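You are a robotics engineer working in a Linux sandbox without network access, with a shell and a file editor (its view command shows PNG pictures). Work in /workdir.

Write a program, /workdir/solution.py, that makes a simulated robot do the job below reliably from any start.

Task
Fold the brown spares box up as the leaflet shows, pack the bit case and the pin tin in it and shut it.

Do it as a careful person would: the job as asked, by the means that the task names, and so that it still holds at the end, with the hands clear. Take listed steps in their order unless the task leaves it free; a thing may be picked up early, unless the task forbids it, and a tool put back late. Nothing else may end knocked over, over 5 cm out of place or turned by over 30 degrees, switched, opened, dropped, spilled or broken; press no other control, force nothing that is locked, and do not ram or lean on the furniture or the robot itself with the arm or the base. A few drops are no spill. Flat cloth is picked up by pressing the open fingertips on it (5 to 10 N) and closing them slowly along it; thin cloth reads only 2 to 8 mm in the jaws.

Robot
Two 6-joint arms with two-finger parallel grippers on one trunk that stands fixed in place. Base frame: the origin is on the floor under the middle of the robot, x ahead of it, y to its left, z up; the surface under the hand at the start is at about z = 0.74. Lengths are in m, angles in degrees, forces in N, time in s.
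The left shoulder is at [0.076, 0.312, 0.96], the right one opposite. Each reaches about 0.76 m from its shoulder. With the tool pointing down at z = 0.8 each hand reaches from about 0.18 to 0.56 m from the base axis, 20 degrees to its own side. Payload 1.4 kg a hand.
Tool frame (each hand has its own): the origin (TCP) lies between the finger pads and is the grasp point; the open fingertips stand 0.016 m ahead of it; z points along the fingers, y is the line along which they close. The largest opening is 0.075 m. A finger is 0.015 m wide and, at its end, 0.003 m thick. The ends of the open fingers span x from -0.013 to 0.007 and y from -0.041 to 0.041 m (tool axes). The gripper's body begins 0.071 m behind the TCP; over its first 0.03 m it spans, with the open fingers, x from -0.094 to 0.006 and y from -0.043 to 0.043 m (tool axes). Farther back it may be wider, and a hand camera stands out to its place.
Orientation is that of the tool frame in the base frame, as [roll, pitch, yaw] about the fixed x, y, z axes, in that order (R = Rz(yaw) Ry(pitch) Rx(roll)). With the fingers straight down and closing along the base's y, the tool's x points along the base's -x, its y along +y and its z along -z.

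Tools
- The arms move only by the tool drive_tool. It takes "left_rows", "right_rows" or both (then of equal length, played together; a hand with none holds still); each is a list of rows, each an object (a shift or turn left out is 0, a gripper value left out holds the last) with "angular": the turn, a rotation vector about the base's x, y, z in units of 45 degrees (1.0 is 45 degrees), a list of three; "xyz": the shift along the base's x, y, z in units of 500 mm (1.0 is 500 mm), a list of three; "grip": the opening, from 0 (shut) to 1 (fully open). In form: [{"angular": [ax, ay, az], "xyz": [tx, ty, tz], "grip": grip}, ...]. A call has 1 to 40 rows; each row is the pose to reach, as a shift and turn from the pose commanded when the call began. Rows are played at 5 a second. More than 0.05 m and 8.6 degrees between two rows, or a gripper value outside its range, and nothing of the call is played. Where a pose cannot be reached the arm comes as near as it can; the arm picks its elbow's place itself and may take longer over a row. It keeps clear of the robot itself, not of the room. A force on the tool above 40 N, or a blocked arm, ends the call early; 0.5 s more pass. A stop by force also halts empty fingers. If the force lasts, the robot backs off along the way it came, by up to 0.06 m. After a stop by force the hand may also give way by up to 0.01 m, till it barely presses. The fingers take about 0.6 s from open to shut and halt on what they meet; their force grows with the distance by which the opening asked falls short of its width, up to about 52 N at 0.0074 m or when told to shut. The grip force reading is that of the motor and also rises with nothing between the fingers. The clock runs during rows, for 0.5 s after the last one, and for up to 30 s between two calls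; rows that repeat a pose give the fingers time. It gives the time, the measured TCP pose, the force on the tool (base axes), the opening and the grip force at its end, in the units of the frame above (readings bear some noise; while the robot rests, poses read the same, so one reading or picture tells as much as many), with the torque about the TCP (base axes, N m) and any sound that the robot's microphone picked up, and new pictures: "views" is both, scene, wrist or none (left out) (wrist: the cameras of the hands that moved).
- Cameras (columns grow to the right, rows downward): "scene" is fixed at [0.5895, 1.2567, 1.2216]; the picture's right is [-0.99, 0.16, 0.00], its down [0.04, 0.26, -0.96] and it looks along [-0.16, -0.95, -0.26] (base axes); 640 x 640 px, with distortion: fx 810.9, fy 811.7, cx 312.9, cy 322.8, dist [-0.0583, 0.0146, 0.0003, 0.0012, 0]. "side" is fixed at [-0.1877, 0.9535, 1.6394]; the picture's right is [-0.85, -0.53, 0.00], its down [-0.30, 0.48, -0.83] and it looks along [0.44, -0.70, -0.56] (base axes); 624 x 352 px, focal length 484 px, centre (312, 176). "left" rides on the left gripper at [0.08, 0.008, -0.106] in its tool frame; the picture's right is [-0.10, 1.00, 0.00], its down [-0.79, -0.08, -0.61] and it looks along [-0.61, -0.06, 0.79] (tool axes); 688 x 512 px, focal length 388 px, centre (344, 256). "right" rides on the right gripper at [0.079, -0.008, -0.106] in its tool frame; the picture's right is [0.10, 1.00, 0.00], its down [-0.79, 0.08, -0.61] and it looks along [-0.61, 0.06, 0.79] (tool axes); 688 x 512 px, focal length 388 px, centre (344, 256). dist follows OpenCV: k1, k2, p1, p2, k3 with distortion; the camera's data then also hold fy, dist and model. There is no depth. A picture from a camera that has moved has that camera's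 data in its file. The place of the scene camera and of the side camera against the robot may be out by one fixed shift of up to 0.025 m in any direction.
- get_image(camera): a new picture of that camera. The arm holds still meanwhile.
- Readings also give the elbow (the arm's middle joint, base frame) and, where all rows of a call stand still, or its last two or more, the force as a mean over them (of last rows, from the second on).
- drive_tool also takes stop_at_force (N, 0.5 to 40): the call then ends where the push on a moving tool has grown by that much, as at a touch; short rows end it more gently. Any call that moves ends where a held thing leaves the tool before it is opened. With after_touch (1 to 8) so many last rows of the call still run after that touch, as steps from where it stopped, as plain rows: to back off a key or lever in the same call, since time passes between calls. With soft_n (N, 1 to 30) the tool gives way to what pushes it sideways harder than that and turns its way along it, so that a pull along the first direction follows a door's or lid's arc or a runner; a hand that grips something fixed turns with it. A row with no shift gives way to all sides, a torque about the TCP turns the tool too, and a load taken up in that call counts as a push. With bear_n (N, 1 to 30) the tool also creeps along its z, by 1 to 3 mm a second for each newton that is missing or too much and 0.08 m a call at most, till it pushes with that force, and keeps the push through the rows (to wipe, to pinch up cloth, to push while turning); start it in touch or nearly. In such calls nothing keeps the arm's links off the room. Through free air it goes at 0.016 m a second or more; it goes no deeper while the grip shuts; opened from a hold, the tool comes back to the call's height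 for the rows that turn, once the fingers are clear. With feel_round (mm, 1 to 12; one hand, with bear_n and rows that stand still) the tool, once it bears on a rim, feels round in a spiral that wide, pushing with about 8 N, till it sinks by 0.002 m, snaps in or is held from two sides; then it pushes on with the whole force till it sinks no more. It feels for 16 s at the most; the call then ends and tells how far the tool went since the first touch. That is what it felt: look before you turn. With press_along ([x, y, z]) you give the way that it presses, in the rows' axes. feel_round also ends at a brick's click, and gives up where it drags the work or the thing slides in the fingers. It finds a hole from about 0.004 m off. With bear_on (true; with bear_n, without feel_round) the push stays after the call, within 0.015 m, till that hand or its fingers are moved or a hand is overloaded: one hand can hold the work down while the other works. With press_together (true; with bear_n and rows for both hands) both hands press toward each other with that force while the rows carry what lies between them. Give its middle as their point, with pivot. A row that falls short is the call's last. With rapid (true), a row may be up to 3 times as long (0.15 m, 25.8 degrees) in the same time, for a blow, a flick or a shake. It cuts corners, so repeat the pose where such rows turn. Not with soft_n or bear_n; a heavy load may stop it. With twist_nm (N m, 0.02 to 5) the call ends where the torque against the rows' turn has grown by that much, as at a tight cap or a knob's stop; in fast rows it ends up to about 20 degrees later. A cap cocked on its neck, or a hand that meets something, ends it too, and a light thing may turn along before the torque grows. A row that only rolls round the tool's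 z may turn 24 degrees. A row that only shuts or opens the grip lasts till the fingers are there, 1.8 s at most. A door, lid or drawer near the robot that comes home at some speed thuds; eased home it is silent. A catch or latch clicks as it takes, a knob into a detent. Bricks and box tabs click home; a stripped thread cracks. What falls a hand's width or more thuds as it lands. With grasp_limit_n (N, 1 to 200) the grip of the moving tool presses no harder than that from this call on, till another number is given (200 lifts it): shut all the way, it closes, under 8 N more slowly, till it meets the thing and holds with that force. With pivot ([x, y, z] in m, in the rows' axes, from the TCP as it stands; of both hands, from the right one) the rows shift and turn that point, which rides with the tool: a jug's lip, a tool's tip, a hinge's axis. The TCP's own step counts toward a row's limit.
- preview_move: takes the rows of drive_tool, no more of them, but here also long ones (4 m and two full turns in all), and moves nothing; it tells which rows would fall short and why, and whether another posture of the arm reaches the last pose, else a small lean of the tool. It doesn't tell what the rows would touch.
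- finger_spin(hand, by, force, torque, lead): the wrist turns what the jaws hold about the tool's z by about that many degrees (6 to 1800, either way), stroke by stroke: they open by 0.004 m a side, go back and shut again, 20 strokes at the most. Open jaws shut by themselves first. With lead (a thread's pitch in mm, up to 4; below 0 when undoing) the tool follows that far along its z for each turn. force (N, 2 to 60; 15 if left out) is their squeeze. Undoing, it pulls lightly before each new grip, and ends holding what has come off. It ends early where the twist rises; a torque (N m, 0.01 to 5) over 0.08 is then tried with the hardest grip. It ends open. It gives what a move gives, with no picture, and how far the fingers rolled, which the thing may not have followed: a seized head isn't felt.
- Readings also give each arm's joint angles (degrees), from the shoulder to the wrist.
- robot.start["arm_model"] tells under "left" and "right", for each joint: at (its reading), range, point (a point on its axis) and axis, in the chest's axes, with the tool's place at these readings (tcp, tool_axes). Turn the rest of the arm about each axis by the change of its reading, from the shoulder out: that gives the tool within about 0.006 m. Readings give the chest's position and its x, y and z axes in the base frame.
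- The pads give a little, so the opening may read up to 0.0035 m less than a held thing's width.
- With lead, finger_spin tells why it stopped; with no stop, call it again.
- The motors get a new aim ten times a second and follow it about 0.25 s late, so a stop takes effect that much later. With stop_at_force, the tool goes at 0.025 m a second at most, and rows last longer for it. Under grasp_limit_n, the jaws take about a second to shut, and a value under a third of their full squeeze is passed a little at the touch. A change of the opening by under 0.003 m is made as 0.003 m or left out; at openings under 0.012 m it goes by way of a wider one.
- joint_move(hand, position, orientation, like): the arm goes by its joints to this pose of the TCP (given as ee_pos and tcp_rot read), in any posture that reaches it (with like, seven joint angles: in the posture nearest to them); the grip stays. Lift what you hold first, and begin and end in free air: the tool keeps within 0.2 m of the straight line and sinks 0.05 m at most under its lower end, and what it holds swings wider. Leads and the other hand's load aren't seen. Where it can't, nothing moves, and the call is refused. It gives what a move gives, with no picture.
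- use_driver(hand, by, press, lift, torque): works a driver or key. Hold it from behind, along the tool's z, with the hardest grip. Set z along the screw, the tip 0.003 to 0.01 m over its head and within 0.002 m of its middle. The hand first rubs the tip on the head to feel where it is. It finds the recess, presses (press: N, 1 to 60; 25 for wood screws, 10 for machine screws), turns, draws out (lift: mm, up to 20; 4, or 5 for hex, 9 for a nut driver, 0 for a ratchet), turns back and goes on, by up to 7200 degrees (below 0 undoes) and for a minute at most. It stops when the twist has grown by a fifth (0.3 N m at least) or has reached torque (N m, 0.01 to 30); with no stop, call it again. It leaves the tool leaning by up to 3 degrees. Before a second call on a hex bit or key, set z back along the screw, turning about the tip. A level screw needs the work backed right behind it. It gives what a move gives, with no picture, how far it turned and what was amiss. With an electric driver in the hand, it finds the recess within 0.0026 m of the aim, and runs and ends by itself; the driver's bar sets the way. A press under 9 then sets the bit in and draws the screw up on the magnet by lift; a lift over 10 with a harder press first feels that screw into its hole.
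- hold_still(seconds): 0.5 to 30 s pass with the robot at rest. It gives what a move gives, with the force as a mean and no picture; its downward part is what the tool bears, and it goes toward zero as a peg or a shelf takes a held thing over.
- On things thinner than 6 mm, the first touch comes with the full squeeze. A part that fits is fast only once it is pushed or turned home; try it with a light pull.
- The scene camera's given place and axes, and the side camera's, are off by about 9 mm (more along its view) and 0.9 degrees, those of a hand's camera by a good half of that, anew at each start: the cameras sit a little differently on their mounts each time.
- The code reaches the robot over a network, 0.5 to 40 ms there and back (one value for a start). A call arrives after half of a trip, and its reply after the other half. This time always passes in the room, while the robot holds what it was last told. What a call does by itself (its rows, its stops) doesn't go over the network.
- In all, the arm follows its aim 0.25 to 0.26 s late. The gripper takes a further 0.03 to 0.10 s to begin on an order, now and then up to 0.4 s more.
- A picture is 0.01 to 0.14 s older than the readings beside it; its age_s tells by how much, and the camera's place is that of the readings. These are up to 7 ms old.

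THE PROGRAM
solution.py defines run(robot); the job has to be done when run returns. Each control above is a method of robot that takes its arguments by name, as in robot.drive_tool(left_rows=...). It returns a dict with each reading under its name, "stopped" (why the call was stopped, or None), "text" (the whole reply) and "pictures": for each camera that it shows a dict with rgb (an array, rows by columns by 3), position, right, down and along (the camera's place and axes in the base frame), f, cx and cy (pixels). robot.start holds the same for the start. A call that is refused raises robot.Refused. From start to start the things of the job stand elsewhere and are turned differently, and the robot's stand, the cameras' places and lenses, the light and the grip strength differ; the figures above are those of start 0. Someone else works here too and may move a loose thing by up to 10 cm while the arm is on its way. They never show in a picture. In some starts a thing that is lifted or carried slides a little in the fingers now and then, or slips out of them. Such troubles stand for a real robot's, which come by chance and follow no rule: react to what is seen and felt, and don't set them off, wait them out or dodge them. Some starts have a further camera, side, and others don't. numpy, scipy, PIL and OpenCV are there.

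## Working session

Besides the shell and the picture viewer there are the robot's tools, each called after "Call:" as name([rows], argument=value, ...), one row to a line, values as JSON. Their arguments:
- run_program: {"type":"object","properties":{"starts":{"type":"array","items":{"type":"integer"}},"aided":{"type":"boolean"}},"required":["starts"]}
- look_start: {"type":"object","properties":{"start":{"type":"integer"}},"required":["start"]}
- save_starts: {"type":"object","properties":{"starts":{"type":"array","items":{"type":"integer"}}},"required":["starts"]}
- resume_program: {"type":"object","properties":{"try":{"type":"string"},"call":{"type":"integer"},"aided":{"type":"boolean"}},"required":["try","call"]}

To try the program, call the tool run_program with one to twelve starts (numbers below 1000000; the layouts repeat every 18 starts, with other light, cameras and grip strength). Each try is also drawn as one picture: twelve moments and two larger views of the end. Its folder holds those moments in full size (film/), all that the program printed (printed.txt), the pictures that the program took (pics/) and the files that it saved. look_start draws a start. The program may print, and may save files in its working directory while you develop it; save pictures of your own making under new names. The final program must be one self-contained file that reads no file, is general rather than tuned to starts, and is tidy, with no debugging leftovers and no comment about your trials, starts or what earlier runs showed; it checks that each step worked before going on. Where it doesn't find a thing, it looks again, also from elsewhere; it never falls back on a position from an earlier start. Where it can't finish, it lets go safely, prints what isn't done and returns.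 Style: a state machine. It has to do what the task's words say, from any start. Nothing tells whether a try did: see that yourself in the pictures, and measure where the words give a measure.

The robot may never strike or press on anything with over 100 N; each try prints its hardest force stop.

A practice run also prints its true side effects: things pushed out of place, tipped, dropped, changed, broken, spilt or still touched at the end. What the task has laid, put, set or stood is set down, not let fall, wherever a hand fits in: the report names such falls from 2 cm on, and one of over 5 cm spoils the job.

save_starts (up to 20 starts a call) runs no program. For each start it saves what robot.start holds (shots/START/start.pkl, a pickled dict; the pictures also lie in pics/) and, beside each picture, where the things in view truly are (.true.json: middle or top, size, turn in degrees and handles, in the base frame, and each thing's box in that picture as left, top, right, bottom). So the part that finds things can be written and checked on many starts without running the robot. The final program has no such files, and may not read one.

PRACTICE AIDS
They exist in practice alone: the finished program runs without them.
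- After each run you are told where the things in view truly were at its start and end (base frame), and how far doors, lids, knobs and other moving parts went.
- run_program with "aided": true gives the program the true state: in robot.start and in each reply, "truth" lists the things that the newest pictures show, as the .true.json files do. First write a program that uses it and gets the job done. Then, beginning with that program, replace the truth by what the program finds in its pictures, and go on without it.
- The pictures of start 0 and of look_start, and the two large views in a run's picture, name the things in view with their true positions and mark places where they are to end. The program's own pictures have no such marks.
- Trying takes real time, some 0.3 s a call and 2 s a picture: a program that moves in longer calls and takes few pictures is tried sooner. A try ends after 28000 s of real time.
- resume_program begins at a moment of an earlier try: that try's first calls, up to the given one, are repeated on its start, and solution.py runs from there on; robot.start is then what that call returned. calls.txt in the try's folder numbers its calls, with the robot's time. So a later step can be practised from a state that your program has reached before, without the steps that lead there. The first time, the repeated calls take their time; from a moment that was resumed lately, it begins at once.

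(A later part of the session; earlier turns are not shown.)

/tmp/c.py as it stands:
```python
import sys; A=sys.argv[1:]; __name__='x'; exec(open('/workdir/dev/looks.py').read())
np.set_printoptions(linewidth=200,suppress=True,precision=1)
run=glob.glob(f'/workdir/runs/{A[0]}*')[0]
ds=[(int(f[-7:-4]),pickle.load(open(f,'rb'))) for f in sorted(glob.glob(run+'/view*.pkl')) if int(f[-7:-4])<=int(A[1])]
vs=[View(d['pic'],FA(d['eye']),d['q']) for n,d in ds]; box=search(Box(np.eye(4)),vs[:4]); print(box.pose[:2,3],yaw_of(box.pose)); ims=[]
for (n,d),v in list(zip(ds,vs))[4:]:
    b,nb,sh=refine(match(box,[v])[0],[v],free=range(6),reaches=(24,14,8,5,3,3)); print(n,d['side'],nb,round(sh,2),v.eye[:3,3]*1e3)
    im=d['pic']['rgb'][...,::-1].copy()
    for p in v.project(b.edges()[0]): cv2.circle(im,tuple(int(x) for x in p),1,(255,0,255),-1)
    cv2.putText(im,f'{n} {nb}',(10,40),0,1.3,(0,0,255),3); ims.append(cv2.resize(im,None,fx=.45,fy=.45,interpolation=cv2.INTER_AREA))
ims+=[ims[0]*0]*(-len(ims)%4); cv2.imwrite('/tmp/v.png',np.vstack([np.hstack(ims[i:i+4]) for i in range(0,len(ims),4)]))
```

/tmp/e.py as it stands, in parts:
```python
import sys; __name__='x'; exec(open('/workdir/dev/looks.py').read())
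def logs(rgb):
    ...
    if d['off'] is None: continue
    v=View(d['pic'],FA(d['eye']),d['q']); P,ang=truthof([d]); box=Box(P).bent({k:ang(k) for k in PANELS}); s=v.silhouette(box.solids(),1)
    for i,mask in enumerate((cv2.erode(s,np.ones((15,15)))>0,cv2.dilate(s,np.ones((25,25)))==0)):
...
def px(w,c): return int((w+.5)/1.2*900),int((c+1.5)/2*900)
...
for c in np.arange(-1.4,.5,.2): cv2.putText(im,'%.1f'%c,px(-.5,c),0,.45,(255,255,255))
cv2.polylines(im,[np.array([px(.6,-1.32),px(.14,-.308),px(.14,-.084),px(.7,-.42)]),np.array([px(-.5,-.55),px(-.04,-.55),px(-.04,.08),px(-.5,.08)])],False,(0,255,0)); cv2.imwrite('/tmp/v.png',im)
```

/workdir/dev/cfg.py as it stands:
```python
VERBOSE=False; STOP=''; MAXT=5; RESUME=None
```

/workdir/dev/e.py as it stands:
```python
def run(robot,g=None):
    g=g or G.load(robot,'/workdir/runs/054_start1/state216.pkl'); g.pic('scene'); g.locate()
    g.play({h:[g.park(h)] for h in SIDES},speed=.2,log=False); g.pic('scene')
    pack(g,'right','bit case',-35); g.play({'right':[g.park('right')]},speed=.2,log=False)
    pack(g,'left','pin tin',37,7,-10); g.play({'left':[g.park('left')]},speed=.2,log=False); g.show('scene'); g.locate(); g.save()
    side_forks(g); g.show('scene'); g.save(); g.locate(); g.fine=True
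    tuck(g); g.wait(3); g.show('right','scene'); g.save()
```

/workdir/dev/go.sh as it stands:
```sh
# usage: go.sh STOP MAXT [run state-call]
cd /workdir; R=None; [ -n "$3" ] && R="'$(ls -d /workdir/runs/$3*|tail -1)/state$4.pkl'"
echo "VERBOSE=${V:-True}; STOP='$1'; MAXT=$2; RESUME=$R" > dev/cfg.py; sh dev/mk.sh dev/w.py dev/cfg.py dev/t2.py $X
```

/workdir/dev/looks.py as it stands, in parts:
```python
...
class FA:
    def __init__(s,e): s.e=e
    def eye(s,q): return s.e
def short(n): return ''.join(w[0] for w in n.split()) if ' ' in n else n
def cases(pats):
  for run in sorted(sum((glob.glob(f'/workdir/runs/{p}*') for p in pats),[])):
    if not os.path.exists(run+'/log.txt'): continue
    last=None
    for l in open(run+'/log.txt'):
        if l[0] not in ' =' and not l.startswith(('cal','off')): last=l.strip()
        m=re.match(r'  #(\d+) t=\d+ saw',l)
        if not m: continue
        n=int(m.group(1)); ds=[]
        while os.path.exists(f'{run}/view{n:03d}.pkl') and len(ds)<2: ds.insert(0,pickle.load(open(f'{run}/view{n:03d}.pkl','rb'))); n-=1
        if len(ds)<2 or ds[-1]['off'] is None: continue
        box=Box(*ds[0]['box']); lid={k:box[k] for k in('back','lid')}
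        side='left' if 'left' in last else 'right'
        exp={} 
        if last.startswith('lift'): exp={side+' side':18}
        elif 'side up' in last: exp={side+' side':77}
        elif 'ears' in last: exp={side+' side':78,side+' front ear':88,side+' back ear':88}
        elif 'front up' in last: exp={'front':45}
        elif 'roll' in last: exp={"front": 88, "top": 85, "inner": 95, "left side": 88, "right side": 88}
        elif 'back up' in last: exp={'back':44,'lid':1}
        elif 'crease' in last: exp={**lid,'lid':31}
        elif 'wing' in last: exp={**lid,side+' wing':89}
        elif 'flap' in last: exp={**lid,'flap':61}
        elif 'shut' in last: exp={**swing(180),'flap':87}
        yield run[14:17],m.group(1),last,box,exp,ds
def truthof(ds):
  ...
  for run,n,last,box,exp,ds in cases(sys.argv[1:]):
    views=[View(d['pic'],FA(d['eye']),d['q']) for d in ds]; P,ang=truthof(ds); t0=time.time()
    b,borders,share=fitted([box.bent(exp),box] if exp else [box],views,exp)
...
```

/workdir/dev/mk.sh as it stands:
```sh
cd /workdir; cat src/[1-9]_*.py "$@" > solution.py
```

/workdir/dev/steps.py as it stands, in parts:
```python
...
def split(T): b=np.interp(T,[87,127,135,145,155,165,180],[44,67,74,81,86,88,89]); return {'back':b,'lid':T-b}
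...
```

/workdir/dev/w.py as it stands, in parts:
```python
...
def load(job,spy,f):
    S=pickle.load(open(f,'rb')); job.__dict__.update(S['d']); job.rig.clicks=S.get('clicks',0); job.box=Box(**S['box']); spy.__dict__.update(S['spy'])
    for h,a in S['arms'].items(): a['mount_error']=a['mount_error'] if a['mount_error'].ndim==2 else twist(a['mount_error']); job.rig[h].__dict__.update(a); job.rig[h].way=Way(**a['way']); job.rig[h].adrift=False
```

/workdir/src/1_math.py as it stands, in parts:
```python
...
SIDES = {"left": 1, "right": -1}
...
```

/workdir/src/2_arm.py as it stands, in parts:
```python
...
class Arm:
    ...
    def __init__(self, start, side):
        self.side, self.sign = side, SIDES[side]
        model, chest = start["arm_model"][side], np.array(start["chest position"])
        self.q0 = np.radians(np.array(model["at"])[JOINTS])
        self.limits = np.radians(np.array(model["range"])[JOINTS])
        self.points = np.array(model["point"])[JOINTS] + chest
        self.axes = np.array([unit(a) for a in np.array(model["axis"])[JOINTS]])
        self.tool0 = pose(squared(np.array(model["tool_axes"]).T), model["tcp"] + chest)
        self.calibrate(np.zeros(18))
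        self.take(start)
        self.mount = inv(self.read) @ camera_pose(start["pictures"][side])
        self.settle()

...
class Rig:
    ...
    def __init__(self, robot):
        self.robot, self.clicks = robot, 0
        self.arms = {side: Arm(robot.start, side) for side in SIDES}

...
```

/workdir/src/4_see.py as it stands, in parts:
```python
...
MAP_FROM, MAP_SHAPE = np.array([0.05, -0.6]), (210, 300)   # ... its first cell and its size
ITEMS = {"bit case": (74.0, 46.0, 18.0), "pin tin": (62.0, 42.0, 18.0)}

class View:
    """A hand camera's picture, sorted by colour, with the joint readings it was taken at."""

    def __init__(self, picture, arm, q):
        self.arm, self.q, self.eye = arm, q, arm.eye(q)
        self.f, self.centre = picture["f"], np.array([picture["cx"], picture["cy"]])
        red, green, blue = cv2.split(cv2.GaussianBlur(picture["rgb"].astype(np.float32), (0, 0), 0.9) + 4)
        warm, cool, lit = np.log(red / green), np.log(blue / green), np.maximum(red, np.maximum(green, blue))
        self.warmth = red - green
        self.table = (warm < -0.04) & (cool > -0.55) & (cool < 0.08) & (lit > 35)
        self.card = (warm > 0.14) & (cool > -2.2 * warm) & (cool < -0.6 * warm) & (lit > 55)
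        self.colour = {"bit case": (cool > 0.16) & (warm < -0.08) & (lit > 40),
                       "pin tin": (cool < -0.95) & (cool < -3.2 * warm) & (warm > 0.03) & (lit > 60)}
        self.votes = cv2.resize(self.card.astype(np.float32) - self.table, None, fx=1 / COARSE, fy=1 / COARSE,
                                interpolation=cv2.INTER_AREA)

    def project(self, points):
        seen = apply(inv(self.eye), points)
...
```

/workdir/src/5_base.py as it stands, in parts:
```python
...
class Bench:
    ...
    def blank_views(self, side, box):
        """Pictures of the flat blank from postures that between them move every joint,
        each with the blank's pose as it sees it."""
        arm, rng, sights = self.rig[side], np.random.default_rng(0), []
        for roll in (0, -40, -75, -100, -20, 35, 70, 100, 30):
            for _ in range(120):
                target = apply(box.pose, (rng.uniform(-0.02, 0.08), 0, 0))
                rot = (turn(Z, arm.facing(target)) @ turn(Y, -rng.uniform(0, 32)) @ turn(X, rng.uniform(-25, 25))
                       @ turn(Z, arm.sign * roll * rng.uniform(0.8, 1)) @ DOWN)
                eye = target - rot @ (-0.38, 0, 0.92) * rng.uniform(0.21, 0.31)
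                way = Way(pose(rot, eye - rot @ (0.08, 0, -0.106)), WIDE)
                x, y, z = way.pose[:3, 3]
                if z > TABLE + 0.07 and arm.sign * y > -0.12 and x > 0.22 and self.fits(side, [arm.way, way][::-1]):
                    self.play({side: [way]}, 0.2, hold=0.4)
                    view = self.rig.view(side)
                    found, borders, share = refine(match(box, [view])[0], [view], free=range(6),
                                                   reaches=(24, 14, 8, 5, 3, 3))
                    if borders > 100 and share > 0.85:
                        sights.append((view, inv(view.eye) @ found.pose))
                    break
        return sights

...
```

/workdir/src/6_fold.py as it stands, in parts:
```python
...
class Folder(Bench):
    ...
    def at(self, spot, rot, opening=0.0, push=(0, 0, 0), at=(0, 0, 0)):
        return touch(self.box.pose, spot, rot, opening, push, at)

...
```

```bash
cd /workdir; python3 - <<'E'
import re
p='src/4_see.py'; s=open(p).read()
s=s.replace('''ITEMS = {"bit case"''','''TABLE_HUE = np.array([-0.13, -0.17])                       # log(red / green) and log(blue / green) in white light
ITEMS = {"bit case"''',1)
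old=s[s.index("        red, green, blue = cv2.split"):s.index("        self.colour = {")]
new='''        red, green, blue = cv2.split(cv2.GaussianBlur(picture["rgb"].astype(np.float32), (0, 0), 0.9) + 4)
        warm, cool, lit = np.log(red / green), np.log(blue / green), np.maximum(red, np.maximum(green, blue))
        greenish = (warm < 0.02) & (cool > -0.6) & (warm + cool < -0.16) & (lit > 50)
        if greenish.mean() > 0.05:
            arm.casts.append([np.median(warm[greenish]), np.median(cool[greenish])] - TABLE_HUE)
        cast = np.median(arm.casts, 0) if arm.casts else (0, 0)
        warm, cool = warm - cast[0], cool - cast[1]
        self.warmth = green * np.expm1(warm)
        self.table = (warm < -0.04) & (cool > -0.55) & (cool < 0.08) & (lit > 35)
        self.card = (warm > 0.115) & (cool > -0.12 - 2.1 * warm) & (cool < -0.12 - 0.6 * warm) & (lit > 55)
'''
s=s.replace(old,new)
s=s.replace('''"""A hand camera's picture, sorted by colour, with the joint readings it was taken at."""''','''"""A hand camera's picture, sorted by colour, with the joint readings it was taken at.
    The camera's colour cast is taken from how it shows the green table."""''')
open(p,'w').write(s)
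p='src/2_arm.py'; s=open(p).read()
s=s.replace('''        self.side, self.sign = side, SIDES[side]
''','''        self.side, self.sign, self.casts = side, SIDES[side], []
''',1)
open(p,'w').write(s)
p='dev/looks.py'; s=open(p).read()
s=s.replace('''    def __init__(s,e): s.e=e
''','''    def __init__(s,e,casts=None): s.e=e; s.casts=[] if casts is None else casts
''')
s=s.replace('''def short(n)''','''CASTS={}
def mkview(run,d):
    key=run,d['side']
    if key not in CASTS:
        CASTS[key]=[]
        for f in sorted(glob.glob(run+'/view*.pkl'))[:12]:
            e=pickle.load(open(f,'rb'))
            if e['side']==d['side']: View(e['pic'],FA(e['eye'],CASTS[key]),e['q'])
    return View(d['pic'],FA(d['eye'],CASTS[key]),d['q'])
def short(n)''',1)
s=s.replace("yield run[14:17],m.group(1)","yield run,m.group(1)").replace("views=[View(d['pic'],FA(d['eye']),d['q']) for d in ds]","views=[mkview(run,d) for d in ds]; run=run[14:17]")
open(p,'w').write(s)
s=open('/tmp/c.py').read().replace("View(d['pic'],FA(d['eye']),d['q'])","mkview(run,d)"); open('/tmp/c.py','w').write(s)
s=open('/tmp/e.py').read()
s=s.replace("[px(.6,-1.32),px(.14,-.308),px(.14,-.084),px(.7,-.42)]","[px(.6,-1.38),px(.115,-.3615),px(.115,-.189),px(.7,-.54)]"); open('/tmp/e.py','w').write(s)
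E
python3 /tmp/c.py 092_start22 48; cp /tmp/v.png /tmp/v1.png; python3 /tmp/e.py; ls shots | head -40
```

```text
[ 0.5 -0.1] 4.0
9 right 189 1.0 [334.8 -55.9 970.8]
11 right 187 0.99 [ 398.2 -124.2  966.8]
13 right 133 1.0 [ 443.1 -108.   973.4]
15 right 203 1.0 [ 409.8 -124.6 1010.8]
17 right 175 1.0 [ 334.7 -116.5  875.1]
19 right 181 1.0 [279.5 -83.8 878.7]
21 right 120 0.85 [305.4  11.4 903.4]
23 right 131 1.0 [386.5  11.9 880.5]
25 right 162 1.0 [ 320.4 -109.6  973.8]
28 left 243 1.0 [351.6   6.4 963.3]
30 left 147 1.0 [373.7  74.9 911.1]
32 left 179 0.99 [352.9  20.5 957.4]
34 left 161 1.0 [452.1 -43.5 981.4]
36 left 187 0.99 [395.9  86.7 898.7]
38 left 190 1.0 [286.2 -90.8 893.9]
40 left 161 1.0 [385.2 -81.3 949.6]
42 left 204 1.0 [ 427.6   22.9 1003.8]
44 left 175 0.99 [404.1  57.9 875.4]
0
1
10
11
12
13
14
15
16
17
2
22
23
24
25
26
27
28
29
3
31
32
34
35
36
37
38
39
4
40
41
42
5
6
7
8
9
```

View /tmp/v1.png

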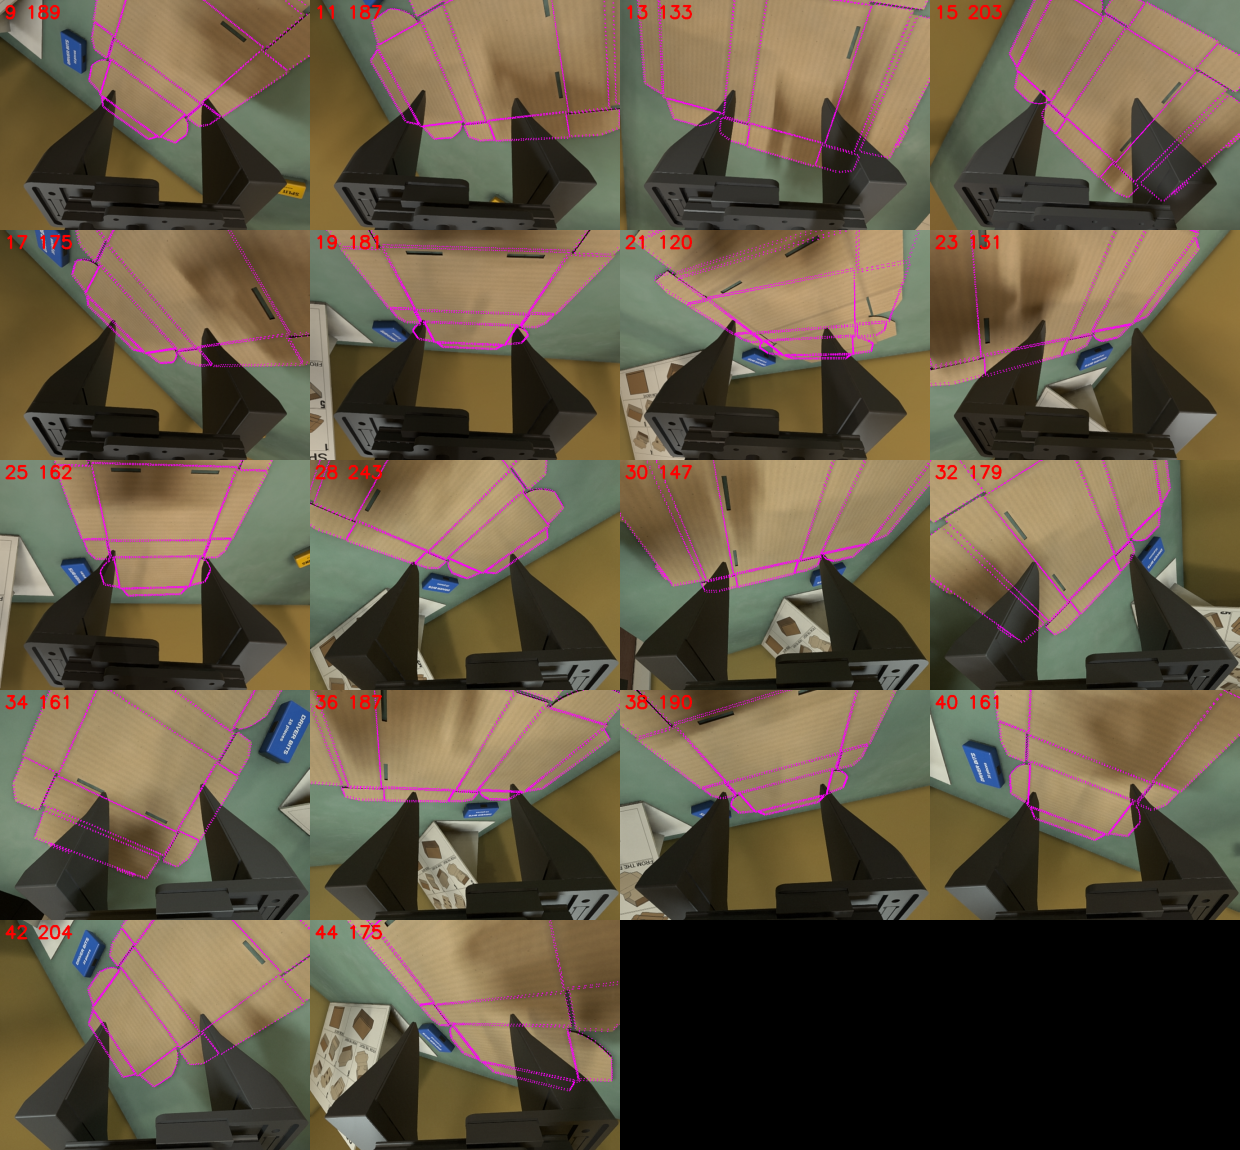

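View /tmp/v.png

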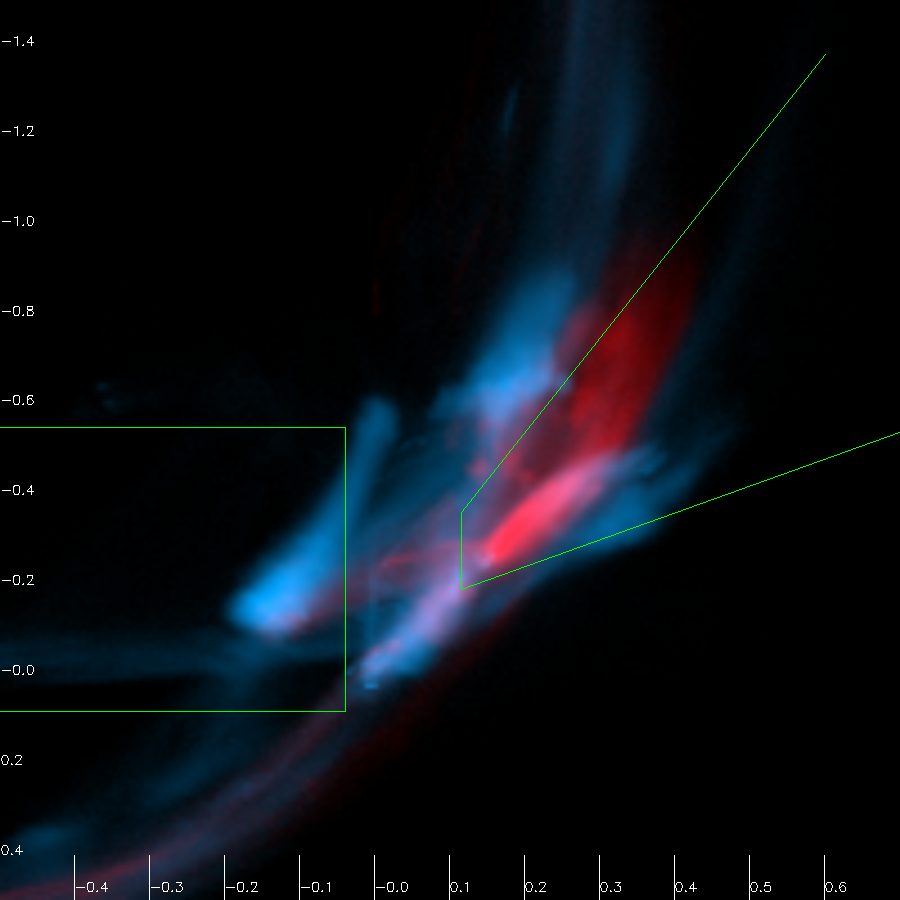

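```bash
cd /workdir; sed -i 's/if borders > 100 and share > 0.85:/if borders > 100 and share > 0.92:/' src/5_base.py; python3 dev/looks.py 06 07 08 09 > /tmp/looks.txt; wc -l /tmp/looks.txt; grep -c '<<<<' /tmp/looks.txt; grep '<<<<' /tmp/looks.txt | cut -c1-150; awk '{for(i=1;i<=NF;i++) if($i ~ /\]$/){ if ($(i+2)<0.85) print; break}}' /tmp/looks.txt | cut -c1-150; cat dev/t2.py
```

```text
156 /tmp/looks.txt
7
064 126 fold the right side up [-1 -1 -0] 430 1.0 rs=86/78 0.1s <<<<
064 160 fold the right ears in [-0 -0 -0] 483 0.99 rs=84/79 rfe=89/90 rbe=87/76 0.3s <<<<
072 241 fold the back up       [-2 0 1] 352 0.93 back=4/7 lid=58/104 0.4s <<<<
074 160 fold the right ears in [-0 -0 -0] 508 0.99 rs=80/68 rfe=0/31 rbe=98/96 0.4s <<<<
075 267 fold the wings in      [0 -0 -0] 324 1.0 back=41/40 lid=33/34 rw=89/78 0.5s <<<<
077 275 set the wings square   [-1 0 0] 422 0.97 back=38/38 lid=34/34 rw=103/90 0.4s <<<<
081 333 crease the lid         [-2 -0 -0] 237 0.91 back=58/38 lid=1/31 0.4s <<<<
081 277 put the box in place   [-3 -0 1] 402 0.84  0.1s 
081 343 put the box in place   [23 1 0] 152 0.79  0.1s 
082 277 put the box in place   [-3 1 1] 393 0.83  0.1s 
090 87 put the box in place   [1 1 1] 529 0.84  0.1s 
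090 132 put the box in place   [1 -1 1] 493 0.83  0.1s 
090 241 fold the right ears in [1 -2 0] 491 0.84 rs=81/79 rfe=90/90 rbe=92/91 0.3s 
090 297 put the box in place   [1 -2 -1] 437 0.83  0.1s 
_print=print; LOG=open('log.txt','w',buffering=1)
def print(*a,**k): _print(*a,file=LOG,**k)
class Stop(Exception): pass
_refine=refine
def refine(*a,**k):
    r=_refine(*a,**k)
    if 'free' not in k: print('   refine',r[1],round(r[2],2))
    return r
_rf=robust_fit
def robust_fit(res,sp):
    x=_rf(res,sp); f=res(x); print('cal rms %.2f mean %.2f'%(f.std(),np.abs(f).mean()),len(f)//6,*[v for a in x[3:].reshape(2,18) for v in (a[:3]*1e3,np.degrees(a[6:12]),a[12:15]*1e3)]); return x
def run(robot):
    spy=Spy(robot)
    if RESUME: spy.start=pickle.load(open('/workdir/shots/1/start.pkl','rb'))
    job=Job(spy); spy_on(job,spy); t0=time.time()
    if RESUME: load(job,spy,RESUME)
    def states():
        if job.calibrated and spy.off is None and 'B' in spy.truth: spy.off=job.box.pose@inv(spy.pose()); print('off',(job.box.pose-inv(spy.off)@job.box.pose)[:2,3]*1000,round(yaw_of(spy.off),1))
        if job.calibrated: save(job,spy)
        for st in Job.states(job):
            if not st.done and spy.__dict__.get('shown')!=spy.n:
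                spy.shown=spy.n
                print(f'== #{spy.n} t={spy.t:.0f} real={time.time()-t0:.0f}',*[f'{short(n)} {w[:2,3]*1000}'+(f' err{(inv(spy.pose(n))@w)[:2,3]*1000} {(yaw_of(inv(spy.pose(n))@w)+90)%180-90:.0f}' if n in spy.truth else '') for n,w in job.items.items()])
                if STOP and re.search(STOP,st.name): raise Stop()
                again=spy.__dict__.get('prev')==st.name and not st.name.startswith(('put','move','pack')); spy.prev=st.name
                spy.troubles=spy.__dict__.get('troubles',0)+again
                if spy.troubles>=MAXT: raise Stop()
            yield st
    job.states=states
    def attempt(action,*a):
        ok=Job.attempt(job,action,*a); spy.troubles=getattr(spy,'troubles',0)+(not ok) if 'troubles' in spy.__dict__ else int(not ok)
        if spy.troubles>=MAXT: raise Stop()
        return ok
    job.attempt=attempt
    try: job.run()
    except Stop: pass
    _print('calls',spy.n,'real',round(time.time()-t0),'troubles',spy.__dict__.get('troubles'),open('log.txt').read().split('\n')[-2][:200])
```

```bash
cd /workdir; V=False sh dev/go.sh '' 7
```

```text
(no output)
```

Call:
run_program(starts=[22,54,44], aided=true)

```text
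start 22: the program ran to its end; ended at 629 s after 323 calls; force stops 0; side effects: none; picture: runs/094_start22/film.png
truly, at the start (base frame, m): brown spares box middle [0.465, -0.073, 0.741], turned -85.0 degrees; bit case middle [0.621, -0.22, 0.749], turned -168.0 degrees; brown spares box inside top [0.466, -0.073, 0.743], turned -85.0 degrees; pin tin middle [0.529, 0.251, 0.749], turned -38.0 degrees; brown spares box left front ear middle [0.37, 0.031, 0.741], turned to -0.0 degrees (shut 90.0, open 0.0); brown spares box left side middle [0.454, 0.039, 0.741], turned to 0.0 degrees (shut 90.0, open 0.0); brown spares box inner wall middle [0.333, -0.085, 0.741], turned to 0.0 degrees (shut 90.0, open 0.0); brown spares box wall top middle [0.357, -0.083, 0.741], turned to -0.0 degrees (shut 90.0, open 0.0); brown spares box front wall middle [0.382, -0.081, 0.741], turned to -0.0 degrees (shut 90.0, open 0.0); brown spares box left back ear middle [0.537, 0.046, 0.741], turned to 0.0 degrees (shut 90.0, open 0.0); box leaflet middle [0.626, -0.512, 0.873], turned -91.0 degrees; brown spares box back wall middle [0.548, -0.066, 0.741], turned to -0.0 degrees (shut 90.0, open 0.0); brown spares box right front ear middle [0.39, -0.194, 0.741], turned to -0.0 degrees (shut 90.0, open 0.0); brown spares box left lid wing middle [0.619, 0.044, 0.741], turned to 0.0 degrees (shut 90.0, open 0.0); brown spares box right side middle [0.475, -0.186, 0.741], turned to 0.0 degrees (shut 90.0, open 0.0); brown spares box lid middle [0.625, -0.059, 0.741], turned to -0.0 degrees (shut 90.0, open 0.0)
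truly, at the end (base frame, m): brown spares box middle [0.387, 0.075, 0.742], turned -90.0 degrees; bit case middle [0.306, -0.251, 0.749], turned 111.0 degrees; brown spares box inside top [0.388, 0.075, 0.743], turned -90.0 degrees; pin tin middle [0.351, 0.37, 0.749], turned 13.0 degrees; brown spares box left front ear middle [0.326, 0.145, 0.768], turned to 85.6 degrees (shut 90.0, open 0.0); brown spares box left side middle [0.386, 0.172, 0.763], turned to 77.4 degrees (shut 90.0, open 0.0); brown spares box inner wall middle [0.318, 0.075, 0.789], turned to 73.2 degrees (shut 90.0, open 0.0); brown spares box wall top middle [0.298, 0.075, 0.779], turned to 35.7 degrees (shut 90.0, open 0.0); brown spares box front wall middle [0.312, 0.075, 0.759], turned to 52.2 degrees (shut 90.0, open 0.0); brown spares box left back ear middle [0.444, 0.148, 0.768], turned to 90.6 degrees (shut 90.0, open 0.0); brown spares box right front ear middle [0.327, 0.006, 0.768], turned to 86.9 degrees (shut 90.0, open 0.0); brown spares box right side middle [0.387, -0.021, 0.763], turned to 78.0 degrees (shut 90.0, open 0.0); brown spares box back wall middle [0.47, 0.076, 0.742], turned to -0.1 degrees (shut 90.0, open 0.0); brown spares box left lid wing middle [0.55, 0.179, 0.742], turned to 0.1 degrees (shut 90.0, open 0.0)
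truly, parts that move: brown spares box left front ear turns from 90 (shut) to 0 (open) degrees: -0 at the start, -1.7 to 152.3 on the way, 85.6 at the end; brown spares box left side turns from 90 (shut) to 0 (open) degrees: 0 at the start, -0.3 to 135.1 on the way, 77.4 at the end; brown spares box inner wall turns from 90 (shut) to 0 (open) degrees: 0 at the start, 0 to 128.1 on the way, 73.2 at the end; brown spares box wall top turns from 90 (shut) to 0 (open) degrees: -0 at the start, -5.6 to 74.6 on the way, 35.7 at the end; brown spares box front wall turns from 90 (shut) to 0 (open) degrees: -0 at the start, -0 to 91.1 on the way, 52.2 at the end; brown spares box left back ear turns from 90 (shut) to 0 (open) degrees: 0 at the start, -1.7 to 162.1 on the way, 90.6 at the end; brown spares box back wall turns from 90 (shut) to 0 (open) degrees: -0 at the start, -0.8 to 0.8 on the way, -0.1 at the end; brown spares box right front ear turns from 90 (shut) to 0 (open) degrees: -0 at the start, -2.5 to 155.2 on the way, 86.9 at the end
calls 323 real 880 troubles 5 Not done: roll the front over until its tabs click; fold the back up; crease the lid; fold the left wing in; fold the right wing in; fold the flap in; pack the bit case; pack the pin tin; shut the lid

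start 54: the program ran to its end; ended at 828 s after 410 calls; force stops 1, the hardest at 40 N; side effects: none; picture: runs/094_start54/film.png
truly, at the start (base frame, m): brown spares box middle [0.333, 0.03, 0.741], turned -121.0 degrees; bit case middle [0.669, -0.234, 0.749], turned -85.0 degrees; brown spares box inside top [0.334, 0.029, 0.743], turned -121.0 degrees; pin tin middle [0.52, 0.149, 0.749], turned 22.0 degrees; box leaflet middle [0.584, -0.551, 0.873], turned -92.0 degrees; brown spares box left front ear middle [0.317, 0.171, 0.741], turned to -0.0 degrees (shut 90.0, open 0.0); brown spares box right lid wing middle [0.422, -0.142, 0.741], turned to 0.0 degrees (shut 90.0, open 0.0); brown spares box right back ear middle [0.347, -0.109, 0.741], turned to 0.0 degrees (shut 90.0, open 0.0); brown spares box left side middle [0.391, 0.128, 0.741], turned to 0.0 degrees (shut 90.0, open 0.0)
truly, at the end (base frame, m): brown spares box middle [0.345, 0.103, 0.741], turned -83.0 degrees; bit case middle [0.346, 0.07, 0.752], turned -173.0 degrees; pin tin middle [0.34, 0.141, 0.752], turned 6.0 degrees; brown spares box left side middle [0.334, 0.194, 0.763], turned to 89.4 degrees (shut 90.0, open 0.0); brown spares box left lid wing middle [0.339, 0.19, 0.767], turned to 90.6 degrees (shut 90.0, open 0.0); brown spares box left front ear middle [0.279, 0.16, 0.763], turned to 89.6 degrees (shut 90.0, open 0.0); brown spares box wall top middle [0.287, 0.096, 0.785], turned to 76.5 degrees (shut 90.0, open 0.0); brown spares box left back ear middle [0.395, 0.177, 0.763], turned to 89.3 degrees (shut 90.0, open 0.0); brown spares box lid middle [0.352, 0.104, 0.783], turned to 94.4 degrees (shut 90.0, open 0.0); brown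 spares box inner wall middle [0.29, 0.096, 0.765], turned to 102.3 degrees (shut 90.0, open 0.0); brown spares box front wall middle [0.283, 0.095, 0.763], turned to 89.5 degrees (shut 90.0, open 0.0); brown spares box lid flap middle [0.295, 0.097, 0.764], turned to 85.1 degrees (shut 90.0, open 0.0); brown spares box back wall middle [0.407, 0.11, 0.763], turned to 87.2 degrees (shut 90.0, open 0.0); brown spares box right lid wing middle [0.36, 0.018, 0.767], turned to 93.3 degrees (shut 90.0, open 0.0); brown spares box right back ear middle [0.411, 0.043, 0.763], turned to 89.7 degrees (shut 90.0, open 0.0); brown spares box right side middle [0.356, 0.012, 0.763], turned to 89.4 degrees (shut 90.0, open 0.0)
truly, parts that move: brown spares box left front ear turns from 90 (shut) to 0 (open) degrees: -0 at the start, -1.2 to 152.7 on the way, 89.6 at the end; brown spares box right lid wing turns from 90 (shut) to 0 (open) degrees: 0 at the start, -0.4 to 168.3 on the way, 93.3 at the end; brown spares box right back ear turns from 90 (shut) to 0 (open) degrees: 0 at the start, -3.4 to 160.4 on the way, 89.7 at the end; brown spares box left side turns from 90 (shut) to 0 (open) degrees: 0 at the start, -0.1 to 134.8 on the way, 89.4 at the end; brown spares box inner wall turns from 90 (shut) to 0 (open) degrees: 0 at the start, 0 to 111.2 on the way, 102.3 at the end; brown spares box wall top turns from 90 (shut) to 0 (open) degrees: -0 at the start, -0 to 82.2 on the way, 76.5 at the end; brown spares box front wall turns from 90 (shut) to 0 (open) degrees: -0 at the start, -0 to 91.7 on the way, 89.5 at the end; brown spares box right side turns from 90 (shut) to 0 (open) degrees: 0 at the start, -0.1 to 136.1 on the way, 89.4 at the end
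calls 410 real 1124 troubles 3 The box is folded, packed and shut.

start 44: the program ran to its end; ended at 850 s after 454 calls; force stops 0; side effects: none; picture: runs/094_start44/film.png
truly, at the start (base frame, m): brown spares box middle [0.364, -0.104, 0.741], turned -73.0 degrees; bit case middle [0.421, -0.27, 0.749], turned -177.0 degrees; brown spares box inside top [0.366, -0.104, 0.743], turned -73.0 degrees; pin tin middle [0.326, 0.193, 0.749], turned 176.0 degrees; brown spares box right front ear middle [0.317, -0.237, 0.741], turned to -0.0 degrees (shut 90.0, open 0.0); brown spares box right side middle [0.398, -0.212, 0.741], turned to 0.0 degrees (shut 90.0, open 0.0); brown spares box front wall middle [0.285, -0.129, 0.741], turned to -0.0 degrees (shut 90.0, open 0.0); brown spares box wall top middle [0.261, -0.137, 0.741], turned to -0.0 degrees (shut 90.0, open 0.0); brown spares box inner wall middle [0.238, -0.144, 0.741], turned to 0.0 degrees (shut 90.0, open 0.0); brown spares box left front ear middle [0.249, -0.022, 0.741], turned to -0.0 degrees (shut 90.0, open 0.0); brown spares box left side middle [0.33, 0.004, 0.741], turned to 0.0 degrees (shut 90.0, open 0.0); brown spares box right back ear middle [0.477, -0.187, 0.741], turned to 0.0 degrees (shut 90.0, open 0.0); brown spares box back wall middle [0.444, -0.079, 0.741], turned to -0.0 degrees (shut 90.0, open 0.0); brown spares box left back ear middle [0.409, 0.028, 0.741], turned to 0.0 degrees (shut 90.0, open 0.0); brown spares box right lid wing middle [0.551, -0.153, 0.741], turned to 0.0 degrees (shut 90.0, open 0.0); brown spares box left lid wing middle [0.49, 0.043, 0.741], turned to 0.0 degrees (shut 90.0, open 0.0)
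truly, at the end (base frame, m): brown spares box middle [0.338, 0.104, 0.741], turned -84.0 degrees; bit case middle [0.344, 0.066, 0.752], turned -174.0 degrees; brown spares box inside top [0.34, 0.104, 0.743], turned -84.0 degrees; pin tin middle [0.264, 0.366, 0.749], turned 117.0 degrees; brown spares box left side middle [0.328, 0.194, 0.763], turned to 91.4 degrees (shut 90.0, open 0.0); brown spares box left lid wing middle [0.421, 0.199, 0.832], turned to 94.0 degrees (shut 90.0, open 0.0); brown spares box left front ear middle [0.273, 0.161, 0.762], turned to 89.6 degrees (shut 90.0, open 0.0); brown spares box left back ear middle [0.388, 0.176, 0.762], turned to 90.8 degrees (shut 90.0, open 0.0); brown spares box wall top middle [0.28, 0.098, 0.785], turned to 77.3 degrees (shut 90.0, open 0.0); brown spares box inner wall middle [0.283, 0.098, 0.765], turned to 101.5 degrees (shut 90.0, open 0.0); brown spares box front wall middle [0.276, 0.097, 0.763], turned to 89.5 degrees (shut 90.0, open 0.0); brown spares box lid flap middle [0.445, 0.115, 0.892], turned to 60.9 degrees (shut 90.0, open 0.0); brown spares box lid middle [0.444, 0.115, 0.826], turned to 33.0 degrees (shut 90.0, open 0.0); brown spares box back wall middle [0.415, 0.112, 0.756], turned to 43.0 degrees (shut 90.0, open 0.0); brown spares box right back ear middle [0.402, 0.043, 0.763], turned to 92.6 degrees (shut 90.0, open 0.0); brown spares box right lid wing middle [0.439, 0.027, 0.832], turned to 90.5 degrees (shut 90.0, open 0.0)
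truly, parts that move: brown spares box right front ear turns from 90 (shut) to 0 (open) degrees: -0 at the start, -2.1 to 157 on the way, 89.5 at the end; brown spares box right side turns from 90 (shut) to 0 (open) degrees: 0 at the start, -0.1 to 135.4 on the way, 88.6 at the end; brown spares box front wall turns from 90 (shut) to 0 (open) degrees: -0 at the start, -0 to 91.3 on the way, 89.5 at the end; brown spares box wall top turns from 90 (shut) to 0 (open) degrees: -0 at the start, -0 to 87.3 on the way, 77.3 at the end; brown spares box inner wall turns from 90 (shut) to 0 (open) degrees: 0 at the start, 0 to 111.3 on the way, 101.5 at the end; brown spares box left front ear turns from 90 (shut) to 0 (open) degrees: -0 at the start, -1.4 to 151.1 on the way, 89.6 at the end; brown spares box left side turns from 90 (shut) to 0 (open) degrees: 0 at the start, -0.1 to 135 on the way, 91.4 at the end; brown spares box right back ear turns from 90 (shut) to 0 (open) degrees: 0 at the start, -2.1 to 164.7 on the way, 92.6 at the end
calls 454 real 1118 troubles 7   trouble: the pin tin is not where it was
```

```bash
cd /workdir; cat dev/lg.sh; grep -v 'refine' runs/094_start22/log.txt | cut -c1-150 | grep -v '^  #[0-9]* [lr] ' | head -90
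```

```text
cd /workdir; date; for r in $(ls -d runs/*|tail -${1:-1}); do echo $r; grep -v -E '^  #[0-9]* ([lr] \[|[a-z]*=| *box)|refine|^==' $r/log.txt | cut -c1-${2:-140}; done
== #0 t=0 real=0
find the blank
cal rms 1.31 mean 1.00 18 [ 2.6 -1.5  2.8] [-0.1 -0.1 -0.5  1.4  0.3  0.4] [ 3.2 -1.5 -2.7] [-4.5  1.8 -5.5] [ 0.2 -0.5 -0.1 -1.1  0.4 -4.4] [-3.1  1.
  #53 t=68 saw [465.5 -74.2] 5.3 box[-0 1 -0]  
off [ 0.5 -1.2] 0.3
== #53 t=68 real=79 bc [ 616.5 -215.9] err[ 4.7 -5.5] 1 pt [529.  256.4] err[-2.7  5.8] 0
move the bit case out of the way
  #69 t=95 saw [465.  -74.4] 5.4 box[0 0 -0]  
== #69 t=95 real=106 bc [ 308.5 -250.5] err[ 2.  -1.9] -0 pt [529.  256.4] err[-2.7  5.8] 0
put the box in place
  #79 t=116 saw [392.6  55.8] -0.2 box[0 -0 0]  
== #79 t=116 real=130 bc [ 308.5 -250.5] err[ 2.  -1.9] -0 pt [529.  256.4] err[-2.7  5.8] 0
put the box in place
  #91 t=135 saw [384.9  73.5] -0.5 box[1 -1 1]  
== #91 t=135 real=151 bc [ 308.5 -250.5] err[ 2.  -1.9] -0 pt [529.  256.4] err[-2.7  5.8] 0
move the pin tin out of the way
  #104 t=156 saw [384.9  73.4] -0.5 box[1 -1 1]  
== #104 t=156 real=174 bc [ 308.5 -250.5] err[ 2.  -1.9] -0 pt [349.6 371.3] err[1.4 2.9] -0
lift the left side
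  #111 ls=14 box[1 -0 1]
  #114 t=178 saw [385.3  75.2] -0.1 box[0 -2 0] ls=16/14 
== #114 t=178 real=198 bc [ 308.5 -250.5] err[ 2.  -1.9] -0 pt [349.6 371.3] err[1.4 2.9] -0
fold the left side up
  #120 ls=77 box[0 -3 0]
  #124 t=203 saw [386.1  74.2] -0.2 box[-0 -2 0] ls=78/77 
== #124 t=203 real=227 bc [ 308.5 -250.5] err[ 2.  -1.9] -0 pt [349.6 371.3] err[1.4 2.9] -0
lift the right side
  #131 rs=14 box[-0 -4 0]
  #134 t=224 saw [385.   74.2] 0.2 box[1 -4 0] rs=16/14 
== #134 t=224 real=248 bc [ 308.5 -250.5] err[ 2.  -1.9] -0 pt [349.6 371.3] err[1.4 2.9] -0
fold the right side up
  #140 rs=78 box[1 -4 0]
  #144 t=250 saw [385.8  73.8] 0.2 box[-0 -3 0] rs=78/78 
== #144 t=250 real=274 bc [ 308.5 -250.5] err[ 2.  -1.9] -0 pt [349.6 371.3] err[1.4 2.9] -0
fold the left ears in
  #153 lbe=162 ls=84 box[-1 -3 0]
  #154 lbe=92 ls=75 box[-1 -3 0]
  #157 lfe=86 box[-1 -3 0]
  #159 ls=78 box[-1 -3 0]
  #163 t=304 saw [384.9  72.7] 0.1 box[-0 -2 0] ls=77/78 lfe=86/86 lbe=91/92 
== #163 t=304 real=353 bc [ 308.5 -250.5] err[ 2.  -1.9] -0 pt [349.6 371.3] err[1.4 2.9] -0
fold the right ears in
  #172 rbe=159 rs=88 box[-0 -2 0]
  #173 rbe=90 rs=75 box[-0 -2 0]
  #176 rfe=88 box[-0 -2 0]
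  #178 rs=78 box[-0 -2 0]
  #182 t=358 saw [385.   73.9] 0.2 box[-0 -4 0] rs=79/78 rfe=89/88 rbe=89/90 
== #182 t=358 real=437 bc [ 308.5 -250.5] err[ 2.  -1.9] -0 pt [349.6 371.3] err[1.4 2.9] -0
fold the front up
  #187 rs=60 box[-0 2 0] t5
  #189 rs=81 box[-1 -3 0] t2
  #190 rs=78 box[-1 -3 0] t2
  #196 fw=50 lfe=86 rfe=88 box[-0 -3 0]
  #200 t=399 saw [384.8  73.4] -0.1 box[-0 -2 0] front=50/50 
== #200 t=399 real=493 bc [ 308.5 -250.5] err[ 2.  -1.9] -0 pt [349.6 371.3] err[1.4 2.9] -0
roll the front over until its tabs click
  #208 t=411 saw [392.3  74.3] 0.9 box[-2 -2 0] rs=92/89 front=50/49 
  #230 iw=96 wt=75 box[-1 0 0]
  #231 fw=52 iw=66 lfe=86 ls=78 rfe=87 rs=78 wt=42 box[-1 2 1]
  #234 t=463 saw [391.4  78.6] 1.9 box[0 -2 0] front=48/52 top=101/42 inner=-0/66 ls=76/78 rs=82/78 
== #234 t=463 real=616 bc [ 308.5 -250.5] err[ 2.  -1.9] -0 pt [349.6 371.3] err[1.4 2.9] -0
roll the front over until its tabs click
  #238 rs=81 box[-1 1 0]
  #242 t=475 saw [394.   80.8] 0.7 box[-1 -2 1] rs=90/87 front=48/52 
  #248 fw=91 iw=122 ls=87 rfe=90 wt=57 box[3 -2 -0] t1
  #262 fw=89 iw=74 wt=72 box[1 -1 2]
  #263 fw=53 iw=72 lfe=85 ls=79 rfe=86 rs=79 wt=39 box[-0 -0 2]
  #266 t=523 saw [394.2  84.8] 2.5 box[-1 -4 -0] front=47/53 top=102/39 inner=0/72 ls=79/79 rs=83/79 
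== #266 t=523 real=738 bc [ 308.5 -250.5] err[ 2.  -1.9] -0 pt [349.6 371.3] err[1.4 2.9] -0
roll the front over until its tabs click
  #270 rs=82 box[-1 -1 -0]
  #274 t=535 saw [394.6  77.3] 0.3 box[-0 -1 -0] rs=92/87 front=48/52 
  #278 >> stopped in row 7 (left hand): the held thing left the tool; the commanded pose is now the measured one []
  #294 fw=87 iw=83 ls=86 wt=61 box[-1 0 1]
  #295 fw=52 iw=73 lfe=86 ls=78 rfe=87 rs=78 wt=36 box[-2 1 1]
  #298 t=587 saw [393.3  80.7] 1.7 box[-1 -2 -0] front=45/52 top=102/36 inner=0/73 ls=78/78 rs=83/78 
== #298 t=587 real=843 bc [ 308.5 -250.5] err[ 2.  -1.9] -0 pt [349.6 371.3] err[1.4 2.9] -0
roll the front over until its tabs click
  trouble: the right hand has missed the card
  #311 t=606 saw [393.  80.] 1.2 box[-0 -2 0] front=46/52 top=102/36 inner=-0/73 ls=77/78 rs=80/78 
== #311 t=606 real=863 bc [ 308.5 -250.5] err[ 2.  -1.9] -0 pt [349.6 371.3] err[1.4 2.9] -0
put the box in place
  #322 t=625 saw [386.3  76.9] 0.4 box[0 -4 -0]  
== #322 t=625 real=878 bc [ 308.5 -250.5] err[ 2.  -1.9] -0 pt [349.6 371.3] err[1.4 2.9] -0
== #323 t=629 real=880 bc [ 308.5 -250.5] err[ 2.  -1.9] -0 pt [349.6 371.3] err[1.4 2.9] -0
Not done: roll the front over until its tabs click; fold the back up; crease the lid; fold the left wing in; fold the right wing in; fold the flap in;
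```

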